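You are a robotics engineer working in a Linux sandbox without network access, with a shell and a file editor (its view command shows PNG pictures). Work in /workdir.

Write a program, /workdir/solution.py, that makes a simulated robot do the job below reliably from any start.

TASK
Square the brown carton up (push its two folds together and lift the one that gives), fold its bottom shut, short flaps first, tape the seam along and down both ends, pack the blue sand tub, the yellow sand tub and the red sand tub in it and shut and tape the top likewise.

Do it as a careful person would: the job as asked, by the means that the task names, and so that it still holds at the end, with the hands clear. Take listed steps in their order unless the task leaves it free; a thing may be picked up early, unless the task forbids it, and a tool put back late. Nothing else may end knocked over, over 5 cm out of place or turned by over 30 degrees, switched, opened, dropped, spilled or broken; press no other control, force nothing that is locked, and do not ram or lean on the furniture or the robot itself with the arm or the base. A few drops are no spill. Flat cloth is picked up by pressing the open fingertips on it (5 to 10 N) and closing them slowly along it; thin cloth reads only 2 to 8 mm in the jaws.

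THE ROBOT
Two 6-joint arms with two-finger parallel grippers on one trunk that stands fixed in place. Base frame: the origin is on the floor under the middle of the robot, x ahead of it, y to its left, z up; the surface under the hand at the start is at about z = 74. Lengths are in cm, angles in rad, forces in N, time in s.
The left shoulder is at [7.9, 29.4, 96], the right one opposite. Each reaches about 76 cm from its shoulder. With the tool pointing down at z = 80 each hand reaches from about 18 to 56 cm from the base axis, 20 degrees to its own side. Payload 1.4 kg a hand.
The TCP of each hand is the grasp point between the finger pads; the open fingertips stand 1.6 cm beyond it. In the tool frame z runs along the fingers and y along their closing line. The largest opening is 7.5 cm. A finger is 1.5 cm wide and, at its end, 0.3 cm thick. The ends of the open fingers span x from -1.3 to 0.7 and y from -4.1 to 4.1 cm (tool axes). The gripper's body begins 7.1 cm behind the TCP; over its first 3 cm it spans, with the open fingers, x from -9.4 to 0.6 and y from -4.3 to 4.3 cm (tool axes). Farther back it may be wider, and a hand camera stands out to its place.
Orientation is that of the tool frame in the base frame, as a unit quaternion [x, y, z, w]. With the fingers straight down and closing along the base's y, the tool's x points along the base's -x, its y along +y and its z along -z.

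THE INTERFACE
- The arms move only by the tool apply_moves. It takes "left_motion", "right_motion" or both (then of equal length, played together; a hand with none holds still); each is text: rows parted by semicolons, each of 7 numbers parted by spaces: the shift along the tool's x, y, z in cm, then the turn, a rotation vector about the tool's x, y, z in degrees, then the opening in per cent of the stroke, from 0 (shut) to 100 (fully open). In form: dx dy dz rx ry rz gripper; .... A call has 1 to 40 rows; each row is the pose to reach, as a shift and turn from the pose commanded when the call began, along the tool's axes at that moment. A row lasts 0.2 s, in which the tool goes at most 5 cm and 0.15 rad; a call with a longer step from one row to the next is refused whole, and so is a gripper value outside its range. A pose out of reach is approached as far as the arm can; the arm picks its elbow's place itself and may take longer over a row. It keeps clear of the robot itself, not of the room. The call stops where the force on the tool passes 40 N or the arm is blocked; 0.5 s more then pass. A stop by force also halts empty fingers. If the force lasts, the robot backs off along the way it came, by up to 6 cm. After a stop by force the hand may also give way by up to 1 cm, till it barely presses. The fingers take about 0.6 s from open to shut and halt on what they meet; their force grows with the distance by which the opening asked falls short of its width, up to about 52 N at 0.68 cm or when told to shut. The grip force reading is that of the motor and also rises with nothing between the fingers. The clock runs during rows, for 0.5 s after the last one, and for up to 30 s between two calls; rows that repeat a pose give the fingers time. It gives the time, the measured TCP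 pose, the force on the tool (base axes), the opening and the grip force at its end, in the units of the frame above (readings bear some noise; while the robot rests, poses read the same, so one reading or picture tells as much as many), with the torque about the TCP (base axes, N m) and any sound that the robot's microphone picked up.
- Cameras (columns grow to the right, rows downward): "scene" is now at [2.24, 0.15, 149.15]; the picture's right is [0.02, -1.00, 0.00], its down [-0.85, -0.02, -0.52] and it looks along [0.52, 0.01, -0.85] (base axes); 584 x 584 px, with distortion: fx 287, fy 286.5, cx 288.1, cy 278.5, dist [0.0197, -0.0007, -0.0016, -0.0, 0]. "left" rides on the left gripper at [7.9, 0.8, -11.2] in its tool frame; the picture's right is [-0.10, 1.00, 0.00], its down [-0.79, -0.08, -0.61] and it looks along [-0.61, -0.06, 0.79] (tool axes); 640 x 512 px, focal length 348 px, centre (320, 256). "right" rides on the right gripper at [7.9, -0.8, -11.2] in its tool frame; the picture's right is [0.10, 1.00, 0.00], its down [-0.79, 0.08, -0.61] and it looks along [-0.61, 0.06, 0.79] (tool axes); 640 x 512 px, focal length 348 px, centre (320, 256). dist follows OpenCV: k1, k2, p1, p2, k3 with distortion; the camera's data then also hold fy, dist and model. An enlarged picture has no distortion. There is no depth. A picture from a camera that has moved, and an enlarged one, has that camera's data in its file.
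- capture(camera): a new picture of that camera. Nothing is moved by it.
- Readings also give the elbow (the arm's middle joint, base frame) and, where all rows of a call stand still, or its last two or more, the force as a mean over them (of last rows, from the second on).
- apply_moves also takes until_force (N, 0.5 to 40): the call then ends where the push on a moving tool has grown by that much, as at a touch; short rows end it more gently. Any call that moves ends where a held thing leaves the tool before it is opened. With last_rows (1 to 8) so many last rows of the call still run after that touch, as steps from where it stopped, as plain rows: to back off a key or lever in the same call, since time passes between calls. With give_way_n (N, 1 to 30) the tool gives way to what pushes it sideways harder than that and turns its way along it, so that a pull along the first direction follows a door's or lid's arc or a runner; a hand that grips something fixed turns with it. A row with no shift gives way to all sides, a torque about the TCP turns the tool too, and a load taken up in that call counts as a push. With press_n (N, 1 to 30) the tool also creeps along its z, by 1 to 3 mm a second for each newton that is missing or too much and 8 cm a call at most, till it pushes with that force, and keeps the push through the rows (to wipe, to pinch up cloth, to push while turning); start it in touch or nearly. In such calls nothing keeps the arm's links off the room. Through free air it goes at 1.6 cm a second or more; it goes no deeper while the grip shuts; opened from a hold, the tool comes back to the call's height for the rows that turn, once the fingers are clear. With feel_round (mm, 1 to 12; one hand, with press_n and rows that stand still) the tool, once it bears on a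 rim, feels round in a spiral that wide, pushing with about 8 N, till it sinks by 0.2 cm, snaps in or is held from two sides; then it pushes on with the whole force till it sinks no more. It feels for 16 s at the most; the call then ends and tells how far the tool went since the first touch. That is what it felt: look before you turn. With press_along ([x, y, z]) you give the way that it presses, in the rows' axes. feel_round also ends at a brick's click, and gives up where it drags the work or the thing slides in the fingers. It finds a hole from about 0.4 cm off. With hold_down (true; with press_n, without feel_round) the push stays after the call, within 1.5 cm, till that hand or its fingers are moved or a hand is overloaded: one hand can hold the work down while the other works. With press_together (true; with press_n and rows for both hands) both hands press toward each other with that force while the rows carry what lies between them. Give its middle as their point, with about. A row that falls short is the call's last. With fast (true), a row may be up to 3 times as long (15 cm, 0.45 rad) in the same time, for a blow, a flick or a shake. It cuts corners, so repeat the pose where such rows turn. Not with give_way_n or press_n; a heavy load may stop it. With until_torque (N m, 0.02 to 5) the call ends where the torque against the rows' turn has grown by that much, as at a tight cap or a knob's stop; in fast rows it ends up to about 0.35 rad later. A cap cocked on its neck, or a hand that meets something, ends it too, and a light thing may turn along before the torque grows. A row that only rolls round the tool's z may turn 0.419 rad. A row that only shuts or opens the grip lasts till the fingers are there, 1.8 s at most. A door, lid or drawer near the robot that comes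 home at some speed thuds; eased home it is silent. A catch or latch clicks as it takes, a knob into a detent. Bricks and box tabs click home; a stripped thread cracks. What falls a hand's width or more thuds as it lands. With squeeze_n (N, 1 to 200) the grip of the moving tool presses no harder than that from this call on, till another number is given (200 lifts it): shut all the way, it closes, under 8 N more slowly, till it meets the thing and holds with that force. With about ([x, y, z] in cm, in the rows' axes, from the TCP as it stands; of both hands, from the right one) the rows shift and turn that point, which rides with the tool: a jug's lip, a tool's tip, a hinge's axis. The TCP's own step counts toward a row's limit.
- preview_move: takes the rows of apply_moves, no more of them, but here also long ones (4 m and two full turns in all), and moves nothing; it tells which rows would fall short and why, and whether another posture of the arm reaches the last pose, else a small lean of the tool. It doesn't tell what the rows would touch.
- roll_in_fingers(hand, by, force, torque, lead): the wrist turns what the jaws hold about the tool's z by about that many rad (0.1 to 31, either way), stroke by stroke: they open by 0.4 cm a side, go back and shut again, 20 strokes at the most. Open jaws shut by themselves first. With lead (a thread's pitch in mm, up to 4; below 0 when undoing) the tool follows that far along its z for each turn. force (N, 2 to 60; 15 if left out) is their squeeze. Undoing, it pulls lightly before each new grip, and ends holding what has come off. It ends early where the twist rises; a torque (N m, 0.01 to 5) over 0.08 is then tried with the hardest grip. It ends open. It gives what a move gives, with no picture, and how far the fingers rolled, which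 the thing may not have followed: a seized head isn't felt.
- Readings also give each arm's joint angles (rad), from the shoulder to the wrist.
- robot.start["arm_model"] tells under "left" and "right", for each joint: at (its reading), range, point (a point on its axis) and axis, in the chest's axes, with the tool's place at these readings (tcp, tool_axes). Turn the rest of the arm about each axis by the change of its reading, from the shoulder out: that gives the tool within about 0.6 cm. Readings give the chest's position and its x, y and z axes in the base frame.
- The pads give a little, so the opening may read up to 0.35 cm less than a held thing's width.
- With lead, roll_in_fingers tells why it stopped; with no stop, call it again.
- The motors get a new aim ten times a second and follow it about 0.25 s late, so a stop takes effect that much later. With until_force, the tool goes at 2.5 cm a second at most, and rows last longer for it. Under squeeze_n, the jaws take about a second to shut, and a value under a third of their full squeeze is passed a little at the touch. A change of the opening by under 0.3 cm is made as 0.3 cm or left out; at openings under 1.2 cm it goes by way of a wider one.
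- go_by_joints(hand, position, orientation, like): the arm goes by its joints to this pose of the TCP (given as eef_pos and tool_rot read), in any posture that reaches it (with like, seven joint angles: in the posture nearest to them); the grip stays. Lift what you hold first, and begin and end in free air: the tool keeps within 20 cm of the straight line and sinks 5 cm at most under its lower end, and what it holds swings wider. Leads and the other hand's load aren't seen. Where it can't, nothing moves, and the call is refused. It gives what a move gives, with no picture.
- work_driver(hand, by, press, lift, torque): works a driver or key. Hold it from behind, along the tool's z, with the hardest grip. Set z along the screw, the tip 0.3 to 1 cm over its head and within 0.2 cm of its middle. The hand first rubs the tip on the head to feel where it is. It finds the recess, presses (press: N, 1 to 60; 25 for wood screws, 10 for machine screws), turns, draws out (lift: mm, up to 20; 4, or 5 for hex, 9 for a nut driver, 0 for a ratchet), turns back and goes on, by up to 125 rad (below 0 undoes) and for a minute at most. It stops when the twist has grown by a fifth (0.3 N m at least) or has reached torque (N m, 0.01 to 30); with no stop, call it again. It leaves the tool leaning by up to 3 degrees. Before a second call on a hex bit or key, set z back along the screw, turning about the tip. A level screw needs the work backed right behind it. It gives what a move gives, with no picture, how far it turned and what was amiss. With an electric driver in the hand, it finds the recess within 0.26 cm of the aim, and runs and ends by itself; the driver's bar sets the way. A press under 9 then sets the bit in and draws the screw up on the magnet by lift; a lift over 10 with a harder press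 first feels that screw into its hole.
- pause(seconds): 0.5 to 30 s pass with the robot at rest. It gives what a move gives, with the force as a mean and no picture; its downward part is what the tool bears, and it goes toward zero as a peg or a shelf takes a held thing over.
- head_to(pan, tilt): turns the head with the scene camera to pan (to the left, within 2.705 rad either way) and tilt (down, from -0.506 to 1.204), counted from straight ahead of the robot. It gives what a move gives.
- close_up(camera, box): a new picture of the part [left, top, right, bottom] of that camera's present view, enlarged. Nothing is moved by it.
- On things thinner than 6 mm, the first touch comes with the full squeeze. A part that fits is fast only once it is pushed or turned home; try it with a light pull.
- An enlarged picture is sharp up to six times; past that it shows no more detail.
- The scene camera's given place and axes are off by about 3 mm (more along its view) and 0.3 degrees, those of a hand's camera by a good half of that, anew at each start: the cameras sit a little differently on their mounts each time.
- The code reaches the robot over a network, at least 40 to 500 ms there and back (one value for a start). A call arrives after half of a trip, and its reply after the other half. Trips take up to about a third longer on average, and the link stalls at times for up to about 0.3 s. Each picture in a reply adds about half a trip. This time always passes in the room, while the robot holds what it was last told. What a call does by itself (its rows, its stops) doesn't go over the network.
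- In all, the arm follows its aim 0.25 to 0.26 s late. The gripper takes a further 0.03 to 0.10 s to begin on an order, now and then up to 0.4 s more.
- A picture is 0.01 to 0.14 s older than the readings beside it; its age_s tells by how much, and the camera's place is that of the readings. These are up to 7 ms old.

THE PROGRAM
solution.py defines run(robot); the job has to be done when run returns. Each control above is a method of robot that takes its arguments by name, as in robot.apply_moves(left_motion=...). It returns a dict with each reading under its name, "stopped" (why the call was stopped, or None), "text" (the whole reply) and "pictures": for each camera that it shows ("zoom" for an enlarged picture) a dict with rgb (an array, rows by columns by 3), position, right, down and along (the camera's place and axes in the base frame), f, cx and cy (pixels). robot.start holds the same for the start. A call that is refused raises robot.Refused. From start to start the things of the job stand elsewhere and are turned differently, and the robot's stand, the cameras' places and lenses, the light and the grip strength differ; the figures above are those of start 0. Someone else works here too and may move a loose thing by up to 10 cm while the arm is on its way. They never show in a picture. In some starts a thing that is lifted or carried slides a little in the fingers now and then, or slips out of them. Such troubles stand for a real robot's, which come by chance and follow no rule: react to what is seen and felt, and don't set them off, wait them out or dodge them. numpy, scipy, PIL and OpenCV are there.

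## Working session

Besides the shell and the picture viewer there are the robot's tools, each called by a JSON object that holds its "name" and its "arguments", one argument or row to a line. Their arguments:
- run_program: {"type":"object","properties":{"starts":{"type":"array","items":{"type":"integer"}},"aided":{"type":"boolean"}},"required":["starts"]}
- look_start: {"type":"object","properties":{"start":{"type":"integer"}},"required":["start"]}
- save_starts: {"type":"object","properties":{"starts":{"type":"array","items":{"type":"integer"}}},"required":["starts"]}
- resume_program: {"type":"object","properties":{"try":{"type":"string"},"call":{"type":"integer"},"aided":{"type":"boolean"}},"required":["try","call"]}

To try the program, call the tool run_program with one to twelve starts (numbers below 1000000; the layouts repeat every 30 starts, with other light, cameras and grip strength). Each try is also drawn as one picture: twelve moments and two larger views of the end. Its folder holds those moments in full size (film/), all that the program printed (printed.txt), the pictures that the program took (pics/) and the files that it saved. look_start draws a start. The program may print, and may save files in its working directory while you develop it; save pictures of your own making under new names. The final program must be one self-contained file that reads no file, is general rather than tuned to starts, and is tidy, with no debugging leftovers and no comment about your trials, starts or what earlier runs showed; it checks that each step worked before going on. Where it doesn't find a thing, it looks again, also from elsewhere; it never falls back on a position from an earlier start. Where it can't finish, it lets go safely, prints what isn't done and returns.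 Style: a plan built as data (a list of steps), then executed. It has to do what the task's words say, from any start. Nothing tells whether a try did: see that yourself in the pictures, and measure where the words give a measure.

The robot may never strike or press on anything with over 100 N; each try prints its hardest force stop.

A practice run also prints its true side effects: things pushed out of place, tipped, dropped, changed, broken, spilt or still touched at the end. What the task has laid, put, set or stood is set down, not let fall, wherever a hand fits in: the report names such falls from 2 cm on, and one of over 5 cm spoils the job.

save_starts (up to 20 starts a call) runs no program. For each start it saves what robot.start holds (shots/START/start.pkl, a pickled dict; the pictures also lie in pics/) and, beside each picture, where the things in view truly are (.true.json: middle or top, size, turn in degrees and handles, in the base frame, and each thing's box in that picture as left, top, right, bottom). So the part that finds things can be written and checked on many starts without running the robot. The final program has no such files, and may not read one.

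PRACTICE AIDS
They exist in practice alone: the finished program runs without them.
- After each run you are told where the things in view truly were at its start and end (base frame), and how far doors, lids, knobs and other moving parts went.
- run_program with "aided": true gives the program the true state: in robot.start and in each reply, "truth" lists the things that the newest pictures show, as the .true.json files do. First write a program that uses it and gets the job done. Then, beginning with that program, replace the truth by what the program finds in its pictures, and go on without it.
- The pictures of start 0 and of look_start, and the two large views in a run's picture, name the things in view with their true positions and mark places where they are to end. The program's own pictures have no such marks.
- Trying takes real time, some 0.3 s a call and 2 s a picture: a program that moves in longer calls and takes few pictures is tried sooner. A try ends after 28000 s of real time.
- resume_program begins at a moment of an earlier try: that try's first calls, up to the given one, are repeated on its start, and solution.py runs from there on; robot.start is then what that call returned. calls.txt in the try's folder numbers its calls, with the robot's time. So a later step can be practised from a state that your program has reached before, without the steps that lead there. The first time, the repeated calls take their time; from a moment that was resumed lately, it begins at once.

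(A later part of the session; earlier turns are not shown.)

```bash
cd /workdir; cat src/c_work.py
```

```text
# ---------------------------------------------------------------- finding the things

PARKING = dict(left=Way(vec(22, 42, 97), lean(35, 20)), right=Way(vec(20, -50, 97), lean(-45, 10)))
HEAD_POSES = ((-0.35, 0.95), (-0.65, 0.85), (0.0, 0.85))
BOARDS_BEHIND = 41


class Job:
    """What is known of the things, and the places chosen for the work."""

    def __init__(self, robot):
        self.rig = Rig(robot)
        self.table = self.edge = self.right_end = None
        self.stance, self.carton, self.box = FLAT, np.zeros(8), None
        self.gun = self.gun_home = self.gun_rest = self.grasp = None
        self.flat = self.bench = self.taping = None

    @property
    def flaps(self):
        return self.carton[4:]

    def expect(self, stance=None, box=None, flaps=None):
        """Note how the carton now stands, so that it is looked for there and the arms keep clear of it."""
        self.stance = stance or self.stance
        if box:
            self.carton[:4] = *box.centre[:2], box.yaw, SKEWS[self.stance]
        if flaps is not None:
            self.flaps[:] = flaps
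        x, y, yaw, skew = self.carton[:4]
        self.box = Box(vec(x, y, TABLE) if self.stance == FLAT else carton_axes(self.stance, x, y, yaw, skew)[0], yaw)
        corners = np.vstack(carton_shape(self.stance, self.carton)) @ turn(Z, yaw)
        low, high = corners.min(0), corners.max(0)
        self.rig.blocks['carton'] = Block(turn(Z, yaw) @ (low + high) / 2, yaw, (high - low) / 2)


def park(job, *hands):
    """Take the hands out of the scene camera's view of the work."""
    for hand in hands or HANDS:
        arm = job.rig.arms[hand]
        arm.point = TIP
        if norm(arm.goal() - PARKING[hand].p) > 1:
            job.rig.travel(arm, PARKING[hand])


def glance(job, point=None, radius=None):
    """A picture of the scene or of a part of it, its colours, and the pixels that the arms hide."""
    view = job.rig.look() if point is None else job.rig.zoom(point, radius)
    hidden = silhouette(view, [], [arm.balls(arm.q) + (0, 0, 0, 0.8) for arm in job.rig.arms.values()]) > 0
    return view, Colours(view, job.table), hidden


def search(job, find):
    """Find a thing; where that fails, look again with the head turned elsewhere."""
    try:
        for pose in HEAD_POSES:
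            job.rig.face(*pose)
            try:
                return find()
            except Trouble as trouble:
                log('   SEARCH', pose, trouble)  #DEV
                failure = trouble
        raise failure
    finally:
        job.rig.face(*HEAD_POSES[0])


def table_patch(job, view, mask, z, least):
    """The places of the largest patch of a colour on the table."""
    image, places = plan_view(view, mask, z, (job.edge + 0.5, job.edge + BOARDS_BEHIND), (job.right_end + 6, 40))
    return places[largest_patch(ndimage.binary_fill_holes(image > 0.5), least)]


def see_table(job):
    job.table = table_colour(job.rig.look())
    view, colours, _ = glance(job)
    image, places = plan_view(view, colours.table, TABLE, (20, 75), (-100, 40), 0.5)
    top = largest_patch(image > 0.5, 2)
    job.edge = np.percentile(places[top.argmax(0), 0, 0][top.any(0) & (places[0, :, 1] > -60)], 30) + 1.2
    job.right_end = places[top][:, 1].min()
    job.rig.blocks['table'] = Block(vec(job.edge + 50, 0, TABLE - 10), 0, vec(50, 120, 10))
    job.rig.blocks['boards'] = Block(vec(job.edge + BOARDS_BEHIND + 17, 0, TABLE), 0, vec(20, 120, 60))


def see_tray(job):
    view, colours, hidden = glance(job)
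    middle, size, yaw = cv2.minAreaRect(table_patch(job, view, colours.dark & ~hidden, TABLE + 0.8, 3)[:, :2].astype(np.float32))
    if not 15 < min(size) <= max(size) < 24:
        raise Trouble('the tray is not found')
    job.rig.blocks['tray'] = Block(level(middle, TABLE), yaw, vec(size[0] / 2 - 0.3, size[1] / 2 - 0.3, 1.2))
    dev_seen('order tray', middle)  #DEV


def tub_block(lid):
    return Block(lid - TUB_HEIGHT / 2 * Z, 0, vec(2.4, 2.4, TUB_HEIGHT / 2))


def on_tray(job, place, margin=0.0):
    tray = job.rig.blocks['tray']
    return bool((np.abs((place - tray.centre) @ turn(Z, tray.yaw)) < tray.half - margin)[:2].all())


def find_lid(view, mask, z, x_range, y_range):
    """The middle of the patch that is most like a tub's lid, or None."""
    image, places = plan_view(view, mask, z - 0.4, x_range, y_range)
    radius = np.hypot(*np.mgrid[-16:17, -16:17]) / 4
    disc, ring = radius < 2.4, (radius > 3.2) & (radius < 4)
    likeness = cv2.filter2D(image, -1, disc / disc.sum() - ring / ring.sum(), borderType=cv2.BORDER_CONSTANT)
    best = places[np.unravel_index(likeness.argmax(), likeness.shape)]
    if likeness.max() > 0.6:
        return level(places[(image > 0.5) & (np.linalg.norm(places - best, axis=2) < 3.6)].mean(0), z)


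def gun_outline(job, view):
    """The pixels that the tape gun covers where it was last seen lying."""
    if 'gun' not in job.rig.blocks:
        return np.zeros(view.rgb.shape[:2], bool)
    return silhouette(view, [], [np.c_[job.gun.hub + GUN_BALLS[:, :3] @ turn(Z, job.gun.yaw).T, GUN_BALLS[:, 3] + 0.5]]) > 0


def see_tub(job, colour):
    """The middle of the top of a tub's lid."""
    def find():
        view, colours, _ = glance(job)
        mask = getattr(colours, colour) & ~gun_outline(job, view)
        for z in (TABLE + TUB_HEIGHT + TRAY_FLOOR, TABLE + TUB_HEIGHT):
            lid = find_lid(view, mask, z, (job.edge - 3, job.edge + BOARDS_BEHIND - 3), (job.right_end + 15, 45))
            if lid is None:
                raise Trouble('the %s tub is not found' % colour)
            if on_tray(job, lid):
                break
        return lid

    lid = search(job, find)
    job.rig.blocks[colour] = tub_block(lid)
    dev_seen(colour + ' sand tub', lid)  #DEV
    return lid


def fit_gun(view, colours, hidden, guesses):
    mask = colours.orange | colours.red
    near = silhouette(view, [cylinder(guesses[0].hub, 22, 4)]) > 0
    evidence = evidence_of(mask, hidden | ~near | colours.brown & ~mask)
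    (x, y, yaw), misfit = fit_outline(view, evidence, lambda v: gun_shape(level(v, GUN_HEIGHT), turn(Z, v[2])),
                                      [vec(*gun.hub[:2], gun.yaw) for gun in guesses], (0.7, 0.7, 5))
    log('   GUN %.1f %.1f yaw %.1f misfit %.2f' % (x, y, yaw, misfit))  #DEV
    dev_overlay('gun', view, evidence, gun_shape(vec(x, y, GUN_HEIGHT), turn(Z, yaw)))  #DEV
    if misfit > 0.45:
        raise Trouble('the tape gun is not found')
    return Gun(vec(x, y, GUN_HEIGHT), wrap(yaw))


def see_gun(job):
    def look(*where):
        view, colours, hidden = glance(job, *where)
        return view, colours, hidden | (silhouette(view, carton_shape(job.stance, job.carton) if job.box else []) > 0)

    def find():
        view, colours, hidden = look()
        hub = level(table_patch(job, view, (colours.orange | colours.red) & ~hidden, TABLE + 4, 12).mean(0), GUN_HEIGHT)
        return fit_gun(*look(hub - 5 * X, 24), [Gun(hub, yaw) for yaw in range(-180, 180, 15)])

    job.gun = search(job, find)
    job.rig.blocks['gun'] = gun_block(job.gun)
    dev_seen('red tape gun', job.rig.blocks['gun'].centre, job.gun.yaw)  #DEV
    return job.gun


def carton_evidence(job, view, colours, hidden):
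    """Tape, the table's wooden edge and the pictures on the boards are brown too, so they count for little."""
    evidence = evidence_of(colours.brown, hidden | gun_outline(job, view) | colours.red | colours.yellow | colours.blue)
    top = np.array([(x, y, TABLE) for x in (job.edge + 0.5, job.edge + BOARDS_BEHIND) for y in np.linspace(job.right_end + 10, 40, 20)])
    evidence[(evidence > 0) & (colours.orange | (silhouette(view, [top]) == 0))] = 0.02
    return evidence


def fit_carton(job, view, evidence, stance, guesses):
    return fit_outline(view, evidence, partial(carton_shape, stance), guesses, (1, 1, 4, 4, 10, 10, 10, 10),
                       lambda v: ((v[3] - SKEWS[stance]) / 200) ** 2 + 1e-4 * np.abs(v[4:] - job.flaps).sum())


def carton_guesses(job, view, evidence, stance):
    spot = np.argwhere(largest_patch(evidence > 0.5, 3)).mean(0)[::-1]
    guesses = [np.r_[job.carton[:3], SKEWS[stance], job.flaps]] if job.box else []
    for yaw in range(45, 180, 15):
        guess = np.r_[0, 0, yaw, SKEWS[stance], job.flaps]
        offset = np.vstack(carton_shape(stance, guess)).mean(0)
        guess[:2] = (view.on_level(spot, offset[2]) - offset)[:2]
        guesses.append(guess)
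    return guesses


def see_box(job, stances=(), scan=()):
    """Find the carton in one of these stances, and measure the flaps named in scan."""
    def find():
        view, colours, hidden = glance(job)
        brown = carton_evidence(job, view, colours, hidden) > 0.5
        view, colours, hidden = glance(job, table_patch(job, view, brown, TABLE + 6 * (job.stance != FLAT), 6).mean(0), 26)
        evidence = carton_evidence(job, view, colours, hidden)
        fits = {stance: fit_carton(job, view, evidence, stance, carton_guesses(job, view, evidence, stance))
                for stance in stances or [job.stance]}
        stance = min(fits, key=lambda stance: fits[stance][1])
        values = np.r_[fits[stance][0][:4], job.flaps]
        if scan:
            values[4:] = flap_angles(view, colours.light, evidence, stance, values, scan)
        dev_carton(view, evidence, stance, values, fits.values())  #DEV
        if fits[stance][1] > 0.22:
            raise Trouble('the carton is not found')
        return stance, values

    job.stance, job.carton = search(job, find)
    job.expect()
    return job.box


def confirm_box(job):
    """With the hands about to touch it, make sure that the carton is still where it was seen."""
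    view, colours, hidden = glance(job, job.rig.blocks['carton'].centre, 26)
    evidence = carton_evidence(job, view, colours, hidden)
    values, misfit = fit_carton(job, view, evidence, job.stance, [job.carton])
    gain = outline_misfit(view, evidence, carton_shape(job.stance, np.r_[job.carton[:4], values[4:]])) - misfit
    log('   CONFIRM', f1(values[:4] - job.carton[:4]), 'misfit %.2f gain %.2f' % (misfit, gain))  #DEV
    if gain > 0.06 and (norm(values[:2] - job.carton[:2]) > 1.3 or abs(values[2] - job.carton[2]) > 7):
        raise Trouble('the carton has been moved')


def free_spot(job, x, y, yaw, length, width):
    """The place nearest to (x, y), to the right of the tray, where an outline of these half sizes is clear of it."""
    outline = [(a, b, 0) for a in np.linspace(-length, length, 13) for b in np.linspace(-width, width, 13)] @ turn(Z, yaw).T
    while job.rig.blocks['tray'].gap(np.c_[outline + (x, y, TABLE), np.zeros(len(outline))]).min() < 1.2:
        y -= 0.25
    return vec(x, y, TABLE)


def survey(job):
    """Find everything, and choose the places to work at."""
    job.rig.blocks['things'] = Block(vec(75, 0, TABLE), 0, vec(47, 120, 8))
    park(job)
    search(job, partial(see_table, job))
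    search(job, partial(see_tray, job))
    job.gun_home = see_gun(job)
    for colour in COLOURS:
        see_tub(job, colour)
    flat = see_box(job)
    del job.rig.blocks['things']
    home = job.gun_home.hub
    y = max(-20.5, home[1] + 27.5)
    job.flat = Box(free_spot(job, max(52, job.edge + 17), max(-19, home[1] + 35, min(flat.centre[1], -14)), 90, 11.4, 12.6), 90)
    x = max(46, job.edge + 10.5)
    yaw = 97 + 1.3 * (x - 46)
    job.bench = Box(free_spot(job, x, y, yaw, END, SIDE + 1.5), yaw)
    job.taping = Box(free_spot(job, max(48, job.edge + 11), y, TAPING_YAW, END, SIDE), TAPING_YAW)
    hub = vec(max(53, job.edge + 14), job.taping.centre[1] - 24, GUN_HEIGHT)
    job.gun_rest = Gun(hub, heading(hub - job.rig.right.points[0]) + 70)
    log('SPOTS', job.edge, job.right_end, f1(job.flat.centre), f1(job.bench.centre), f1(job.taping.centre))  #DEV


# Poses (x, y, z, azimuth, tilt, roll) in which the scene camera sees a hand's landmarks against the table.
SHOWING = dict(left=[(39, -24, 97, -20, 70, 85), (40, -25, 100, -95, 75, 0), (37, -19, 100, -90, 50, -85), (38, -21, 99, -80, 60, -100),
                     (52, -23, 91, -70, 75, -75), (54, -23, 90, -60, 75, -100), (49, -8, 99, -20, 70, -60), (51, -19, 87, 10, 70, -40)],
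               right=[(48, -12, 91, 95, 60, 0), (43, -11, 96, 75, 75, -5), (44, -11, 90, 30, 70, -75), (44, -11, 97, 75, 75, 75),
                      (55, -14, 89, 85, 70, 105), (52, -21, 89, 75, 20, 65), (38, -13, 99, 15, 15, -15), (37, -31, 95, -45, 60, 55)])
TOUCHING = dict(left=((58, -70), (47, 0)), right=((47, 0), (20, 0)))


def on_flat(job, flat, hand):
    """A place on top of the flat carton, well inside the table's edge, for this hand's fingertips."""
    along, height = dict(left=(7, 0.87), right=(-14, 1.25))[hand]
    place = flat.centre + along * flat.s + height * Z
    return place + np.clip(job.edge + 5 - place[0], -2, 4) * flat.n


def calibrate(job, hand):
    """The readings are off by centimetres, so show the hand to the scene camera and touch the flat carton with it."""
    rig, arm = job.rig, job.rig.arms[hand]
    shots, touches = [], []
    arm.point = TCP
    for x, y, z, *angles in SHOWING[hand]:
        rig.travel(arm, Way(vec(x, y, z), lean(*angles), 100))
        rig.wait(0.5)
        p, R = arm.fk(arm.q)
        view, colours, _ = glance(job, p + R @ vec(2, 0, -5), 15)
        shots.append((view, colours.light, arm.q))
    fit_arm(arm, shots, touches)
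    rig.settle(arm)
    park(job, hand)
    place = on_flat(job, see_box(job), hand)
    for tilt, roll in TOUCHING[hand]:
        rig.travel(arm, Way(place + 4 * Z, lean(heading(place - arm.points[0]), tilt, roll), 0))
        confirm_box(job)
        rig.feel(arm, place + Z)
        touches.append((arm.q, place[2] - YIELD))
        rig.move(**{hand: Way(level(arm.at(), place[2] + 4))})
    pickle.dump(([(v.__dict__, l, q) for v, l, q in shots], touches, arm.camera), open('cal_%s.pkl' % hand, 'wb'))  #DEV
    if fit_arm(arm, shots, touches) < 6:
        raise Trouble('the %s hand is not seen well enough' % hand)
    rig.settle(arm)
    park(job, hand)
```

```bash
cd /workdir; cat src/d_carton.py
```

```text
# ---------------------------------------------------------------- squaring and standing the carton

def lies_in_place(job, place, distance, angle):
    box = see_box(job)
    return norm((box.centre - place.centre)[:2]) < distance and abs(box.yaw - place.yaw) < angle


def flat_is_in_place(job):
    return job.stance != FLAT or lies_in_place(job, job.flat, 2.2, 6)


def slide_flat(job):
    """Press a fingertip of each hand on the flat carton, and draw it to the place where it is squared."""
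    if flat_is_in_place(job):
        return
    rig, flat = job.rig, job.box
    rig.left.point = rig.right.point = TIP
    grips = {hand: (on_flat(job, flat, hand) - flat.centre) @ turn(Z, flat.yaw) for hand in HANDS}
    leans = dict(left=(47, 0), right=(25, 0))

    def place(hand, share):
        centre, yaw = (a + share * (b - a) for a, b in zip(flat, job.flat))
        return centre + turn(Z, yaw) @ grips[hand]

    def tip(hand, share, above=0.0, push=0.0, drag=0.0):
        at, onward = place(hand, share), place(hand, share + 0.1) - place(hand, share - 0.1)
        R = lean(heading(at - rig.arms[hand].points[0]), *leans[hand])
        return Way(at + above * Z, R, 0, drag * onward / max(norm(onward), 0.4) - push * Z)

    for hand, arm in rig.arms.items():
        rig.travel(arm, tip(hand, 0, 4))
    confirm_box(job)
    rig.move(**{hand: [tip(hand, 0), tip(hand, 0, 0, 7)] for hand in HANDS}, step=1)
    rig.follow(only=X + Y, **{hand: [tip(hand, share, 0, 7, 1.5) for share in (0.2, 0.4, 0.6, 0.8, 1, 1)] for hand in HANDS})
    rig.move(**{hand: [Way(arm.at(), force=NO_PUSH), Way(arm.at() + 4 * Z)] for hand, arm in rig.arms.items()})
    job.expect(box=job.flat)
    park(job)


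def pin_flat(job, place, n):
    """Slide the left fingertips onto the rim by which the lower layer juts out, and press that down."""
    rig, arm = job.rig, job.rig.left
    place = level(place, rig.feel(arm, place) + 0.3)
    rig.follow(only=Z, left=[Way(place + ahead * n) for ahead in (0, 0, 0.6, 1.2, 1.8, 2.4)])
    rig.move(left=Way(place + 3.2 * n - 1.2 * Z), step=0.5)
    landing = arm.at()
    rig.move(left=Way(landing, force=n - 10 * Z))
    log('   PIN', f1(landing - place), f1(arm.at() - landing))  #DEV
    if (arm.at() - landing)[2] < -1.1:
        raise Trouble('the left finger slipped off the flat carton')


def square(job):
    """Hold the flat carton down, push its right fold toward the left one and lift it.

    The creases spring back, so the walls are taken well past upright.
    """
    rig, flat = job.rig, see_box(job)
    middle, s, n = level(flat.centre, TABLE), flat.s, flat.n
    R_left = turn(s, -38) @ lean(flat.yaw - 180, 25)
    R_right = turn(n, 40) @ turn(s, -27) @ lean(flat.yaw - 90)
    rig.left.point, rig.right.point = vec(0.7, 0, 1.6), vec(0, -3.75, 1.6)
    pin, fold = middle - 1.5 * s - 14.5 * n, middle - 27.2 * s - 1.5 * n
    rig.travel(rig.left, Way(pin + 6 * Z, R_left, 0))
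    rig.travel(rig.right, Way(fold + 6 * Z, R_right, 100))
    confirm_box(job)
    rig.move(left=Way(pin + Z), right=Way(fold + Z), step=2)
    fold = level(fold, rig.feel(rig.right, fold))
    rig.move(right=Way(fold - 0.3 * Z))
    pin_flat(job, pin, n)
    rig.move(right=Way(fold + 1.7 * s + 0.2 * Z, force=4 * s), step=0.7)
    angles()  #DEV
    if (rig.right.at() - rig.right.goal()) @ s > 1.2:
        raise Trouble('the flat carton slid from under the left finger')
    hinge = middle - HALF_LENGTH * s + 0.5 * Z - 1.5 * n
    rig.right.point = vec(0, -3.75, 1.2)

    def arc(angle, radius, push):
        out = sin(angle) * Z - cos(angle) * s
        R = R_right @ turn(Y, 15 * np.clip((angle - 70) / 50, 0, 1))
        return Way(hinge + radius * out, R, force=-push * out * max(0, 1 - angle / 90))

    rig.move(right=[arc(a, 14.5, 4) for a in range(5, 91, 5)] + [arc(a, 13.5, 4) for a in range(95, 138, 6)], step=1.5)
    angles()  #DEV
    rig.wait(6)
    rig.move(right=[arc(a, 13.5, 0) for a in range(130, 65, -10)])
    rig.move(left=[Way(force=NO_PUSH), Way(pin - 2.5 * n + 7 * Z)], right=Way(rig.right.goal() + 4 * Z - 4 * s))
    job.expect(LYING, Box(middle + n, flat.yaw))
    park(job)


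def is_square(job):
    see_box(job, (FLAT, LYING))
    return job.stance == LYING and abs(job.carton[3] - 90) < 14


def pinch_board(job, arm):
    job.rig.move(**{arm.name: Way(grip=0)}, hold=2)
    if not 0.05 < arm.width < 0.7:
        raise Trouble('the %s hand has missed the flap' % arm.name)


def stand(job, stance):
    """Pinch the upper flap of the lying carton and tumble it onto its far end."""
    if job.stance == stance:
        return
    rig, arm, box, bench = job.rig, job.rig.right, see_box(job), job.bench
    foot = FLAP + 0.15 if stance == BOTTOM_UP else BOARD
    hinge = box.centre - HALF_HEIGHT * box.n + (HALF_WIDTH + BOARD / 2) * Z
    arm.point = TCP

    def pinch(hinge, tilt, yaw):
        R = lean(yaw - 90, tilt, 90)
        return Way(hinge - 5.5 * R[:, 2] - 5 * toward(yaw), R)

    def tumbled(angle, short=2.0, above=-0.3):
        lever = (HALF_WIDTH + SIDE + BOARD / 2) * Z - (2 * HALF_HEIGHT + foot) * bench.n
        return bench.centre - (SIDE + short) * bench.n + above * Z + turn(bench.s, angle) @ lever

    take = pinch(hinge, 60, box.yaw)
    before = hinge - 6 * box.n - 5 * box.s + Z
    rig.travel(arm, Way(before - 3.5 * box.n + 3 * Z, take.R, 100))
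    confirm_box(job)
    rig.move(right=[Way(before), take], step=2)
    pinch_board(job, arm)
    rig.move(right=[pinch(hinge + 6 * Z, 60, box.yaw), pinch(tumbled(55, 2, 3), 20, bench.yaw)], step=2)
    rig.move(right=[pinch(tumbled(a), tilt, bench.yaw) for a, tilt in ((55, 20), (65, 20), (75, 20), (83, 22), (90, 25))]
             + [pinch(tumbled(90, 0, 0), 25, bench.yaw)], step=1.5)
    rig.move(right=Way(grip=60), hold=1)
    rig.move(right=Way(arm.goal() - 6 * arm.aim[1][:, 2]))
    job.expect(stance, bench)
    park(job, 'right')


def is_standing(job, stance):
    see_box(job, (stance, LYING if stance == BOTTOM_UP else LYING_TAPED))
    return job.stance == stance


# ---------------------------------------------------------------- folding the flaps

def on_flap(box, inward, angle, radius, off):
    """A point on the flap that folds toward inward: so far from its crease, and so far off its outer face."""
    long = abs(inward @ box.n) > 0.5
    crease = box.rim - (HALF_WIDTH + BOARD / 2) * inward if long else box.rim - BOARD * Z - (HALF_LENGTH + BOARD / 2) * inward
    return crease + radius * (sin(angle) * inward + cos(angle) * Z) + off * (sin(angle) * Z - cos(angle) * inward)


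def folding_push(inward, angle, radius, stiffness, lag=0):
    """The push that a crease of this stiffness (N m / rad) takes; it yields from about 52 degrees on."""
    size = stiffness * math.radians(np.clip(angle, 0, 52)) / radius * 100
    return size * (cos(angle - lag) * inward - sin(angle - lag) * Z)


def pinch_long_flap(box, flap, along, tilt, angle, radius, grip, force):
    """The left hand's place on the near or the far long flap."""
    side = 1 if flap == FAR else -1
    R = turn(box.s, -side * angle) @ lean(box.yaw - 180, tilt)
    return Way(on_flap(box, -side * box.n, angle, radius, 0) + along * box.s, R, grip, force)


def spread(job):
    """Bend both long flaps outward, so that the short ones can pass between them."""
    rig, box = job.rig, see_box(job)
    s, n = box.s, box.n
    rig.left.point, rig.right.point = TCP, TIP
    farthest = [on_flap(box, -n, *pose, -0.6) + 4.5 * s for pose in ((20, 10.5), (-35, 6))]
    R_right = max((lean(azimuth, tilt) for tilt in (38, 44) for azimuth in (55, 48, 41)),
                  key=lambda R: rig.right.ease([Way(place, R) for place in farthest]))

    def pinch(angle, radius=6.0, grip=0, stiffness=0.0):
        return pinch_long_flap(box, NEAR, 6.5, 55, angle, radius, grip, folding_push(-n, -angle, radius, stiffness))

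    def tip(angle, radius=6.0, stiffness=0.0):
        return Way(on_flap(box, -n, angle, radius, -0.6) + 4.5 * s, R_right, 0, folding_push(n, -angle, radius, stiffness))

    rig.travel(rig.left, pinch(-10, 12, 50))
    confirm_box(job)
    rig.move(left=[pinch(0, 9, 50), pinch(0, 6, 50)], step=2)
    pinch_board(job, rig.left)
    rig.travel(rig.right, tip(20, 10.5))
    rig.move(right=tip(22, 6.5), step=2.5)
    sweep = range(10, -36, -5)
    rig.move(left=[pinch(min(0, a), stiffness=0.45) for a in sweep], right=[tip(a, stiffness=0.5) for a in sweep], step=1, hold=6)
    angles()  #DEV
    rig.move(left=[pinch(-20), pinch(-8), pinch(-8)], right=[tip(-20), tip(20), tip(20, 10.5)], step=2)
    rig.move(left=[pinch(-8, 6, 50), pinch(-8, 6, 50), pinch(-10, 11, 50)], step=2)
    job.expect(flaps=(-11, -8, *job.flaps[LEFT:]))
    park(job)


def is_spread(job):
    see_box(job, scan=(NEAR, FAR))
    return job.flaps[:LEFT].max() < 3


def fold_short_flaps(job):
    """Push both short flaps in at once, well past shut or down to the tubs, so that they stay down."""
    rig, box = job.rig, see_box(job)
    deepest = 150 if job.stance == BOTTOM_UP else 120
    inward = dict(left=-box.s, right=box.s)
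    rig.left.point = rig.right.point = TIP

    def tip(hand, extra, angle, radius, stiffness):
        first, last = dict(left=(lean(box.yaw - 155, 42 + extra), lean(box.yaw - 135, 40 + extra / 3)),
                           right=(lean(55 - extra, 40), lean(box.yaw - 45, 28 + extra / 2)))[hand]
        R = blend(first, last, np.clip((angle - 50) / 60, 0, 1))
        return Way(on_flap(box, inward[hand], angle, radius, 0.8), R, 0, folding_push(inward[hand], angle, radius, stiffness, 12))

    def tips(*poses):
        return {hand: [tip(hand, extras[hand], *pose) for pose in poses] for hand in HANDS}

    farthest = ((-35, 7.5, 0), (10, 7, 0), (50, 6, 0), (80, 6, 0), (110, 6, 0))
    extras = {hand: max(range(0, 21, 4), key=lambda extra: arm.ease([tip(hand, extra, *pose) for pose in farthest]))
              for hand, arm in rig.arms.items()}
    log('   extras', extras)  #DEV
    for hand, (way,) in tips((-35, 7.5, 0)).items():
        rig.travel(rig.arms[hand], way)
    confirm_box(job)
    rig.move(**tips((-20, 6.6, 0)))
    rig.follow(**tips(*[(a, 6.0, 0.4) for a in range(0, deepest + 1, 10)]))
    angles()  #DEV
    rig.wait(10)
    rig.move(**tips((110, 6.2, 0.2), (85, 6.2, 0), (30, 7, 0), (-35, 7.5, 0)))
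    job.expect(flaps=(*job.flaps[:LEFT], 82, 82))
    park(job)


def short_flaps_are_folded(job):
    see_box(job, scan=(LEFT, RIGHT))
    return job.flaps[LEFT:].min() > 62


def tuck_short_flaps(job, box, pinch):
    """Hold both short flaps down with the open right hand, while the left one draws the near flap over them."""
    rig, s, n = job.rig, box.s, box.n
    R = lean(box.yaw, 26, 90)
    rig.right.point = TIP + 3.9 * np.sign(R[:, 1] @ s) * Y
    spot = box.rim + 5.2 * s - 1.6 * n - 1.2 * Z
    above = Way(spot + 14 * Z - 5 * s + 2 * n, turn(s, -20) @ R, 100)
    between = Way(spot + 7 * Z - 2 * s + 0.5 * n, turn(s, -4) @ R)
    rig.travel(rig.right, above)
    rig.move(right=[between, Way(spot + 3.5 * Z, R), Way(spot, force=-5 * Z)], step=1.5)
    angles()  #DEV
    rig.move(left=pinch(34, 0, 2), swing=0.06)
    angles()  #DEV
    rig.move(right=[Way(spot + 3 * Z, force=NO_PUSH), between, above], step=2)


def fold_long_flap(job, flap):
    """Pinch a long flap by its left end, and keep it folded till its crease has set.

    The second flap is held nearer to its crease, so that the fingers pass the edge of the first.
    """
    rig, arm, box = job.rig, job.rig.left, see_box(job)
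    along, radius = (9.5, 4.8) if job.flaps[NEAR + FAR - flap] > 20 else (9.0, 6.2)

    def pinch(angle, grip=0, push=0.0, back=0.0):
        way = pinch_long_flap(box, flap, along, 76, angle, radius, grip, -push * Z)
        return way._replace(p=way.p - back * way.R[:, 2])

    first = max(-5, job.flaps[flap])
    arm.point = TCP
    rig.travel(arm, pinch(first, 55, 0, 7))
    confirm_box(job)
    rig.move(left=pinch(first, 55), step=2)
    pinch_board(job, arm)
    if job.stance == UPRIGHT and job.flaps[:LEFT].max() < 20:
        tuck_short_flaps(job, box, pinch)
        first = 34
    rig.move(left=[pinch(angle, 0, 5) for angle in (0, 15, 30, 45, 60, 75, 84) if angle > first], swing=0.06)
    rig.wait(8)
    angles()  #DEV
    rig.move(left=[pinch(60, 0, 3), pinch(50), pinch(50, 40), pinch(50, 40), pinch(50, 40, 0, 7)], step=2)
    job.flaps[flap] = 46
    job.expect(flaps=(*job.flaps[:LEFT], 88, 88))
    park(job)


def long_flap_is_folded(job, flap):
    see_box(job, scan=(NEAR, FAR))
    return job.flaps[flap] > 33


# ---------------------------------------------------------------- turning the carton

TAPING_YAW = 131


def carry(job, route, axes):
    """Squeeze the carton's end walls between the two shut hands and take it along a route.

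    The route yields the middle between the hands, the yaw and the hands' pitch; axes gives both tools' axes for these two.
    """
    rig, squeeze = job.rig, 5
    rig.left.point = rig.right.point = TIP
    walls = [END + 0.2, END + 0.2]

    def hands(middle, yaw, pitch, gap=0.0, push=0.0, back=0.0):
        return [Way(middle + (wall + gap) * out - back * R[:, 2], R, 0, -push * out)
                for wall, out, R in zip(walls, (toward(yaw), -toward(yaw)), axes(yaw, pitch))]

    def go(*poses, **pace):
        rig.move(*map(list, zip(*poses)), **pace)

    def away(middle, yaw, pitch):
        return hands(middle, yaw, pitch, 2.5, 0, 5)

    pose = next(route)
    for arm, way in zip(rig.arms.values(), away(*pose)):
        rig.travel(arm, way)
    confirm_box(job)
    go(hands(*pose, 2.5), hands(*pose), hands(*pose, 0, squeeze), step=1.5, hold=2)
    walls[:] = [(arm.at() - pose[0]) @ toward(pose[1]) * side for arm, side in zip(rig.arms.values(), (1, -1))]
    log('   WALLS', np.round(walls, 1))  #DEV
    if abs(sum(walls) - 2 * END) > 3.5:
        raise Trouble('the hands have missed the end walls')
    go(hands(*pose, 0, squeeze))
    for onward in route:
        count = max(1, int(max(abs(onward[1] - pose[1]), abs(onward[2] - pose[2])) / 8))
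        go(*[hands(*(a + (b - a) * k / count for a, b in zip(pose, onward)), 0, squeeze) for k in range(1, count + 1)], step=1.2, swing=0.08)
        carton_fit()  #DEV
        pose = onward
    go(hands(*pose), hands(*pose, 2.5), away(*pose), step=2)


def is_turned(job, place):
    return lies_in_place(job, getattr(job, place), 3, 6)


def swivel(job, place):
    """Slide and turn the carton on the table. It slips between the fingers, so what it lags is looked at and made up for."""
    def axes(yaw, pitch):
        s = toward(yaw)
        return lean(yaw - 170, 45, -90), turn(s, -pitch) @ frame(sin(9) * s - cos(9) * Z, toward(yaw - 90))

    def pose(box):
        return level(box.centre, job.box.centre[2] + 1) - 3 * box.n, box.yaw, np.interp(box.yaw, (90, 142), (35, 61))

    def route(goal):
        yield pose(job.box)
        yield pose(goal)
        job.expect(box=goal)
        yield pose(goal._replace(yaw=goal.yaw + np.clip(goal.yaw - see_box(job).yaw, -7, 6)))
        job.expect(box=goal)

    if not is_turned(job, place):
        carry(job, route(getattr(job, place)), axes)
        park(job)


def against_end(inward, n, splay, pitch):
    """Tool axes that put a finger's rough back on an end wall; the pitch is counted from straight down toward n."""
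    return frame(sin(splay) * inward + cos(splay) * (sin(pitch) * n - cos(pitch) * Z), np.cross(Z, n))


def lay_down(job):
    """Tilt the taped carton onto its far edge, draw that edge nearer, and ease the carton over onto a long wall."""
    def axes(yaw, pitch):
        s, n = toward(yaw), toward(yaw - 90)
        return against_end(-s, n, 50, pitch), against_end(s, n, 35, pitch)

    def tilted(edge, yaw, angle, press=0.0):
        lever = turn(toward(yaw), angle) @ ((HALF_HEIGHT + FLAP - 1) * Z - (SIDE + 3) * toward(yaw - 90))
        return edge + lever - press * Z, yaw, 58 - 0.35 * angle

    box = see_box(job)
    goal = vec(max(51, job.bench.centre[0] + 1), job.bench.centre[1], TABLE)
    first, last = level(box.centre + SIDE * box.n, TABLE), goal - 7 * X
    route = [tilted(first, box.yaw, 0), tilted(first, box.yaw, 18), tilted(last, 90, 22)]
    route += [tilted(last, 90, angle, 0.7) for angle in (35, 48, 60, 72)] + [(goal - X + (SIDE + 3.3) * Z, 90, 35)]
    carry(job, iter(route), axes)
    job.expect(LYING_TAPED, Box(goal + 5 * X, 90), (0, 0, 0, 0))
    park(job)


def is_laid_down(job):
    """Standing, the carton has the same outline either way up; only the tape tells which way it is."""
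    job.flaps[:] = 0
    see_box(job, (LYING_TAPED, UPRIGHT))
    if job.stance == UPRIGHT:
        job.expect(BOTTOM_UP, flaps=(90, 90, 90, 90))
        if tape_cover(job)[0] < 0.6:
            job.expect(UPRIGHT, flaps=(0, 0, 0, 0))
    return job.stance != BOTTOM_UP
```

```bash
cd /workdir; cat src/e_pack.py src/e_tape.py
```

```text
# ---------------------------------------------------------------- packing

PAD = vec(-0.5, 0, 0.4)
BELOW_LID = 1.0

# The hand is nearly as long as the carton's opening, so it leans for the two outer places.
Slot = namedtuple('Slot', 'along across azimuth tilt')
SLOTS = dict(blue=Slot(0.1, 0.4, 0, 0), yellow=Slot(6.7, -1, 0, 38), red=Slot(-6.7, -1.2, -165, 38))


def at_tub(lid, R, above=0.0, grip=None):
    return Way(lid + (above - BELOW_LID) * Z, R, grip)


def in_the_way(job, colour):
    return [block for name, block in job.rig.blocks.items() if name not in (colour, 'tray', 'table')]


def tub_grasp(job, arm, colour, lid, tilt):
    """The best tool axes with this tilt for a tub whose lid is at this place, and their merit (below 0: unfit)."""
    blocks = in_the_way(job, colour)
    bearing = heading(lid - arm.points[0])

    def merit(R):
        q, margin = arm.solve(at_tub(lid, R).p - R @ PAD, R)
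        if margin < 0.15:
            return -1
        margin = min(margin, arm.ik(at_tub(lid, R, 6).p - R @ PAD, R, q)[1])
        balls = arm.balls(q, 100)
        return min((margin - 0.15) * 8, min(block.gap(balls).min() for block in blocks) - 0.3, 3)

    options = [lean(bearing + off, tilt) for off in (0, 20, -20, 40, -40, 60, -60, 80, -80)]
    merits = [merit(R) for R in options]
    return options[int(np.argmax(merits))], max(merits)


def take_tub(job, arm, colour, lid, R):
    """Come over a tub, centre the fingers on it by the hand's own camera, and lift it."""
    rig = job.rig
    arm.point = PAD
    rig.travel(arm, at_tub(lid, R, 6, 100))
    view = rig.look(arm.name)
    seen = find_lid(view, getattr(Colours(view, job.table), colour), lid[2], *(lid[:2, None] + (-7, 7)))
    log('   HAND', colour, None if seen is None else f1(seen - lid))  #DEV
    if seen is None or norm(seen - lid) > 2:
        raise Trouble('the %s tub has been moved' % colour)
    rig.move(**{arm.name: [at_tub(seen, R, 3.5), at_tub(seen, R)]}, step=1.5)
    rig.move(**{arm.name: Way(grip=0)}, hold=2)
    if not 4 < arm.width < 5.8:
        raise Trouble('the %s hand has missed the %s tub' % (arm.name, colour))
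    del rig.blocks[colour]
    arm.take(1.0, PAD, np.array([[*(PAD - (TUB_HEIGHT / 2 - BELOW_LID) * R[2]), 3.1]]), partial(set_tub_down, job, arm, colour, seen, R))
    rig.move(**{arm.name: at_tub(seen, R, 6)}, step=1.5)


def set_tub_down(job, arm, colour, lid, R):
    rig = job.rig
    rig.travel(arm, at_tub(lid, R, 5))
    rig.move(**{arm.name: at_tub(lid, R, -0.3)}, step=1)
    arm.release()
    rig.move(**{arm.name: Way(grip=100)}, hold=2)
    rig.move(**{arm.name: at_tub(lid, R, 6)})
    rig.blocks[colour] = tub_block(lid)


def passing_places(job, colour, tilt):
    """Free places for a tub that the right hand may reach with this tilt: the best few on either side of the carton."""
    places = []
    for x, y in product(np.arange(job.edge + 3.5, 52, 2), range(-46, 11, 2)):
        ball = np.array([[x, y, TABLE, TUB_RADIUS]])
        inside = on_tray(job, ball[0, :3], 4.5)
        room = min(block.gap(ball).min() for block in in_the_way(job, colour))
        far = norm((ball[0, :3] - job.rig.right.points[0])[:2])
        if (inside or job.rig.blocks['tray'].gap(ball)[0] > 1.2) and room > 2 and far < 49 + 0.35 * tilt:
            places.append((0.2 * math.hypot(x - 38, y) - 0.5 * min(room, 7), vec(x, y, TABLE + TUB_HEIGHT + TRAY_FLOOR * inside)))
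    places = [place for _, place in sorted(places, key=lambda p: p[0])]
    return [p for p in places if p[1] > job.box.centre[1]][:10] + [p for p in places if p[1] < job.box.centre[1]][:10]


def best_pass(job, colour, takes, onward_tilt):
    """Which hand takes a tub and how, and where and how it puts it down, for the right hand to take it with this tilt."""
    best, choice = 0.5, None
    for place in passing_places(job, colour, onward_tilt):
        onward = tub_grasp(job, job.rig.right, colour, place, onward_tilt)[1]
        for arm, tilt, take, merit in takes:
            if min(onward, merit) > best:
                put, other = tub_grasp(job, arm, colour, place, tilt)
                if other > best:
                    best, choice = min(onward, merit, other), (arm, take, place, put)
        if best > 1.5:
            break
    return choice


def pass_tub(job, colour, lid):
    """Put a tub where the right hand can take it with the tilt for its slot, or else where it can take it at all."""
    takes = [(arm, tilt, *tub_grasp(job, arm, colour, lid, tilt)) for arm in job.rig.arms.values() for tilt in (20, 35, 5, 50)]
    choice = best_pass(job, colour, takes, SLOTS[colour].tilt) or best_pass(job, colour, takes, 35)
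    if not choice:
        raise Trouble('there is no place to pass the %s tub' % colour)
    arm, take, place, put = choice
    log('   pass', colour, arm.name, f1(lid), f1(place))  #DEV
    take_tub(job, arm, colour, lid, take)
    set_tub_down(job, arm, colour, place, put)
    park(job, arm.name)


def fetch_tub(job, colour):
    """Get a tub into the right hand, with the tilt for its slot."""
    for _ in range(3):
        lid = see_tub(job, colour)
        R, merit = tub_grasp(job, job.rig.right, colour, lid, SLOTS[colour].tilt)
        log('   direct', colour, merit)  #DEV
        if merit > 0.4:
            return take_tub(job, job.rig.right, colour, lid, R)
        pass_tub(job, colour, lid)
    raise Trouble('the right hand cannot take the %s tub' % colour)


def pack(job, colour):
    """Set a tub down in the carton."""
    rig, arm, slot = job.rig, job.rig.right, SLOTS[colour]
    box = see_box(job)
    for other in COLOURS[COLOURS.index(colour) + 1:]:
        see_tub(job, other)
    fetch_tub(job, colour)

    def inside(height, shift=0.0, forward=0):
        place = level(box.centre + (slot.along + shift) * box.s + slot.across * box.n, TABLE + 2 * BOARD + TUB_HEIGHT)
        return at_tub(place, turn(box.s, -forward) @ lean(box.yaw + slot.azimuth, slot.tilt), height)

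    aside = 0 if slot.tilt else 1
    way = [inside(20, -2.3 * aside - 0.4 * slot.along, 15), inside(14, -2.3 * aside, 8), inside(6.3, -2.3 * aside),
           inside(5.3, 0.4 * aside), inside(2.5, 0.4 * aside)]
    rig.travel(arm, way[0])
    confirm_box(job)
    rig.move(right=way[1:], step=1.5)
    rig.move(right=inside(-0.3), step=0.8)
    carton_fit()  #DEV
    arm.release()
    rig.move(right=Way(grip=88), hold=2)
    rig.move(right=way[::-1], step=2)
    park(job, 'right')
    log('   TUB', TRUTH.get(colour + ' sand tub', {}).get('centre'), TRUTH.get(colour + ' sand tub', {}).get('tilt'))  #DEV


def is_packed(job, colour):
    """A tub is in the carton if it is seen there, or if it is hidden by the near wall and nowhere else."""
    box = see_box(job)
    view, colours, _ = glance(job, box.rim, 16)
    opening = silhouette(view, [cuboid(box.rim + FLAP * Z, (HALF_LENGTH, HALF_WIDTH, 0), turn(Z, box.yaw).T)]) > 0
    area = (getattr(colours, colour) & opening).sum() / view.scale(box.rim) ** 2
    log('   PACKED', colour, '%.1f' % area)  #DEV
    if area > 1.5:
        return True
    try:
        see_tub(job, colour)
    except Trouble:
        return True
    return False


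# ---------------------------------------------------------------- the tape gun

Grasp = namedtuple('Grasp', 'place axes')
Grasp.__doc__ = "The TCP and the tool axes in the gun's own axes."


def handle_grasp(tilt, reverse=False):
    return Grasp(HANDLE, frame(vec(sin(tilt), 0, -cos(tilt)), -Y if reverse else Y))


# Only with the hand the other way round can the roller be brought to both ends of the carton.
TAPING = handle_grasp(15, reverse=True)


def at_handle(gun, grasp, above=0.0, back=0.0, grip=None):
    R = turn(Z, gun.yaw) @ grasp.axes
    return Way(gun.hub + turn(Z, gun.yaw) @ grasp.place + above * Z - back * R[:, 2], R, grip)


def hold_gun(job, grasp):
    job.grasp = grasp
    job.rig.right.take(GUN_WEIGHT, (GUN_MIDDLE - grasp.place) @ grasp.axes,
                       np.c_[(GUN_BALLS[:, :3] - grasp.place) @ grasp.axes, GUN_BALLS[:, 3]], partial(lay_gun, job, job.gun))


def take_gun(job, grasp):
    """Come over the gun's handle, centre the fingers on it by the hand's own camera, and lift it."""
    rig, arm = job.rig, job.rig.right
    arm.point = TCP
    rig.travel(arm, at_handle(job.gun, grasp, 0, 7, 80))
    view = rig.look('right')
    beside = np.linspace(-4, 4, 41)
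    top = job.gun.hub + np.array([[HANDLE + vec(f, l, 1.3) for l in beside] for f in (-2, -1, 0, 1, 2)]) @ turn(Z, job.gun.yaw).T
    red = view.sample(Colours(view, job.table).red.astype(np.float32), top).mean(0) > 0.5
    log('   HAND gun', red.sum() * 0.2, beside[red].mean() if red.any() else None)  #DEV
    if not 8 < red.sum() < 20 or abs(beside[red].mean()) > 1.8:
        raise Trouble('the tape gun has been moved')
    gun = job.gun._replace(hub=job.gun.hub + beside[red].mean() * toward(job.gun.yaw + 90))
    rig.move(right=[at_handle(gun, grasp, 0, 4), at_handle(gun, grasp)], step=2)
    rig.move(right=Way(grip=0), hold=2)
    if not 1.6 < arm.width < 2.9:
        raise Trouble("the right hand has missed the tape gun's handle")
    del rig.blocks['gun']
    hold_gun(job, grasp)
    rig.move(right=at_handle(gun, grasp, 4), step=1)


def lay_gun(job, gun):
    """The gun sags in the fingers, so its head lands first; it is let go only when the handle is down too."""
    rig, arm, grasp = job.rig, job.rig.right, job.grasp
    arm.point = TCP
    rig.travel(arm, at_handle(gun, grasp, 5))
    rig.move(right=at_handle(gun, grasp, 0.5), step=1)
    arm.release()
    rig.follow(only=Z, right=[at_handle(gun, grasp)] * 2)
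    rig.move(right=Way(arm.at() - 0.3 * Z, grip=80), hold=2)
    rig.move(right=at_handle(gun, grasp, 0, 7))
    job.gun = gun
    rig.blocks['gun'] = gun_block(gun)


def gun_lies_at(job, place):
    gun, place = see_gun(job), getattr(job, place)
    return norm(gun_block(gun).centre - gun_block(place).centre) < 2.8 and abs(gun.yaw - place.yaw) < 12


def move_gun(job, place):
    """Lay the gun elsewhere. The grasp leans as far as the reach demands; if none suits both places, it goes in two stages."""
    def ease(grasp):
        return arm.ease([at_handle(gun, grasp, *offset) for gun in (job.gun, goal) for offset in ((0, 0), (5, 0), (0, 7))])

    arm = job.rig.right
    for _ in range(2):
        if gun_lies_at(job, place):
            return
        arm.point = TCP
        for share in (1, 0.6, 0.4):
            goal = Gun(*(a + share * (b - a) for a, b in zip(job.gun, getattr(job, place))))
            grasp = max(map(handle_grasp, range(19, 60, 6)), key=ease)
            if ease(grasp) > 0.1:
                break
        log('   share', share, 'tilt %.0f' % math.degrees(math.asin(grasp.axes[0, 2])), ease(grasp))  #DEV
        take_gun(job, grasp)
        lay_gun(job, goal)
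        park(job, 'right')


# ---------------------------------------------------------------- taping

TAIL = 5.0
FAR_TILT = -55
WALL_PUSH, TOP_PUSH = 3.8, 6.0


class Seam:
    """Places for the roller: so far along the seam from its right end, and so high over the shut flaps."""

    def __init__(self, job):
        self.rig, self.arm, self.grasp = job.rig, job.rig.right, job.grasp
        self.s, self.n = job.box.s, job.box.n
        self.corner = job.box.rim + BOARD * Z - END * self.s
        self.arm.point = (ROLLER - self.grasp.place) @ self.grasp.axes

    def way(self, along, up, tilt=0, ahead=0.0, down=0.0):
        head, left = sin(tilt) * self.s - cos(tilt) * Z, -sin(tilt) * Z - cos(tilt) * self.s
        R = np.column_stack([head, left, np.cross(head, left)]) @ self.grasp.axes
        return Way(self.corner + along * self.s + up * Z, R, 0, ahead * self.s - down * Z)

    def roller(self):
        offset = self.arm.at() - self.corner
        return offset @ self.s, offset[2]

    def go(self, *places, step=1.5):
        DEV['quiet'] = 1  #DEV
        self.rig.move(right=[self.way(*place) for place in places], step=step)
        DEV['quiet'] = 0; log('t%.0f' % DEV['time'], f1(places[-1]), '-> s %.2f z %.2f n %.2f' % (*self.roller(), (self.arm.at() - self.corner) @ self.n), DEV.pop('heard', ''))  #DEV
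        return self.roller()


def hold_flaps(job):
    """Press both long flaps shut with the left hand's two fingertips."""
    rig, box = job.rig, job.box
    spot = box.rim + 4.5 * box.s
    rig.left.point = TIP
    hovers = [Way(spot + 8 * Z, lean(box.yaw - 180, tilt), 100) for tilt in range(47, 66, 3)]
    rig.travel(rig.left, max(hovers, key=lambda way: rig.left.ease([way])))
    confirm_box(job)
    rig.move(left=Way(spot + 4.2 * Z), step=1.5)
    rig.move(left=[Way(spot + 3.4 * Z, None, 80, -4 * Z), Way(spot + 2.3 * Z, None, 58, -9 * Z), Way(spot + 0.6 * Z, None, 40, -13 * Z)], step=1)
    angles()  #DEV
    if (rig.left.at() - spot)[2] > 1.8:
        raise Trouble('the long flaps do not go shut')
    job.expect(flaps=(90, 90, 90, 90))
    see_box(job)


def see_roller(job):
    """The gun shifts in the fingers, so hold its head beyond the carton's end and measure how it sits."""
    seam = Seam(job)
    job.rig.travel(seam.arm, seam.way(-5.5, -2))
    job.rig.wait(0.5)
    p, R = seam.arm.fk(seam.arm.q)
    view = job.rig.zoom(seam.arm.at() + 5 * Z, 13)
    colours = Colours(view, job.table)
    carton = silhouette(view, carton_shape(job.stance, job.carton)) > 0
    evidence = evidence_of(colours.orange, carton | ~(colours.orange | colours.table & (colours.light < 0.2)))

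    def grasp(values):
        return Grasp(TAPING.place + vec(values[1], 0, values[2]), turn(Y, values[0]) @ TAPING.axes)

    def shape(values):
        place, axes = grasp(values)
        return head_shape(p - R @ axes.T @ place, R @ axes.T)

    values, misfit = fit_outline(view, evidence, shape, [vec(sag, 0, 0) for sag in range(-20, 21, 4)], (2, 0.4, 0.4),
                                 lambda v: 0.01 * (v[1] ** 2 + v[2] ** 2))
    log('   ROLLER', f1(values), 'misfit %.2f' % misfit); dev_overlay('roller', view, evidence, shape(values))  #DEV
    if misfit > 0.35 or abs(values[0]) > 18:
        raise Trouble('the tape gun has slipped in the fingers')
    hold_gun(job, grasp(values))


def start_strip(seam):
    """Stick the tape to the right end wall, and roll it up over the edge and onto the flaps. Returns where that wall is."""
    seam.go((-4, -TAIL), (-3, -TAIL))
    wall = seam.go((-ROLLER_RADIUS - 0.6, -TAIL, 0, 2.5))[0]
    wall = seam.go((wall, -TAIL, 0, WALL_PUSH))[0]
    seam.rig.heard()
    seam.go((wall, -2, 0, WALL_PUSH), step=1)
    if 'rip' not in seam.rig.heard():
        seam.go((wall - 3, -2))
        raise Trouble('the tape does not stick to the end wall')
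    for height in np.arange(-1.5, 3, 0.4):
        along, up = seam.go((wall, height, 0, WALL_PUSH))
        if along > wall + 0.8:
            break
    along, up = seam.go((max(along, wall + 2), height + 0.8, 0, 0, TOP_PUSH))
    seam.go((wall + 8.5, up, 0, 0.5, TOP_PUSH), step=1)
    return wall


def anchor(job):
    """Move the left hand out of the gun's way, and hold the carton down by its far side."""
    rig, arm, box = job.rig, job.rig.left, job.box
    rig.move(left=[Way(force=NO_PUSH), Way(arm.goal() + 3 * Z + 2 * box.s, None, 0)])
    spot = box.rim + 6.5 * box.s + 6.2 * box.n
    rig.travel(arm, Way(spot + 3.5 * Z, lean(box.yaw - 221, 68, -35), 0))
    rig.move(left=Way(spot), step=1.5)
    rig.move(left=Way(arm.at(), force=-12 * Z))
    angles()  #DEV


def end_strip(job, seam, first_wall):
    """Roll the tape on over the left edge and down the left end wall, and tip the gun till its blade cuts."""
    rig = job.rig
    begin, top = seam.roller()
    edge = first_wall + ROLLER_RADIUS + 2 * END
    for t in (1 / 3, 2 / 3, 1):
        top = seam.go((begin + t * (edge - 3 - begin), top, t * FAR_TILT, 0.3, TOP_PUSH), step=1)[1]
    rig.zoom(job.box.rim, 20); angles(); gun_truth(job, seam)  #DEV
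    for ahead in np.arange(edge - 2.5, edge + 4, 0.5):
        along, up = seam.go((ahead, top, FAR_TILT, 0, 4.5))
        if up < top - 0.8:
            break
    wall = seam.go((along, min(up, top - 2), FAR_TILT, -2.5, 0))[0]
    wall = seam.go((wall, min(up, top - 2), FAR_TILT, -WALL_PUSH, 0))[0]
    low = top - ROLLER_RADIUS - TAIL + 0.3
    seam.go((wall, low, FAR_TILT, -WALL_PUSH), step=1)
    rig.zoom(job.box.rim, 20); angles(); gun_truth(job, seam)  #DEV
    rig.heard()
    for tilt in (-46, -41, -38, -35):
        seam.go((wall, low, tilt, -WALL_PUSH))
        if 'snap' in rig.heard():
            break
    seam.go((wall, low, tilt - 5), (wall + 1.5, low, tilt - 5))
    rig.move(left=[Way(force=NO_PUSH), Way(rig.left.goal() + 2 * Z), Way(rig.left.goal() + 3 * Z + 3 * seam.n)])
    park(job, 'left')
    seam.go((wall + 3, low + 1, tilt - 5), (wall + 3, top + 2, tilt - 5))


def tape(job):
    """Shut the long flaps and lay one strip from the right end wall along the seam to the left end wall."""
    see_box(job)
    see_gun(job)
    take_gun(job, TAPING)
    hold_flaps(job)
    see_roller(job)
    seam = Seam(job)
    gun_truth(job, seam)  #DEV
    wall = start_strip(seam)
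    anchor(job)
    end_strip(job, seam, wall)
    lay_gun(job, job.gun_rest)
    park(job)


def tape_cover(job):
    """The shares of the seam and of the top of the left end wall that are redder than the board beside them."""
    box = job.box
    view = job.rig.zoom(box.rim, 16)
    colour = log_colour(view)
    redness = colour[..., 0] - colour[..., 2]
    seam = [box.rim + BOARD * Z + along * box.s for along in np.linspace(-10.3, 10.3, 30)]
    tail = [box.rim + END * box.s - down * Z for down in np.linspace(0.6, 5.4, 25)]
    shares = []
    for line in (seam, tail):
        near, left, right, far = view.sample(redness, np.array([line + aside * box.n for aside in (-5.5, -0.5, 0.5, 5.5)]))
        excess = np.minimum(left, right) - (near + far) / 2
        log('   COVER', np.round(100 * np.percentile(excess, (0, 25, 50, 100))))  #DEV
        shares.append((excess > 0.08).mean())
    return shares


def is_taped(job):
    see_box(job)
    seam, tail = tape_cover(job)
    if seam < 0.5:
        see_box(job, scan=(NEAR, FAR))
    return seam > 0.9 and tail > 0.5
```

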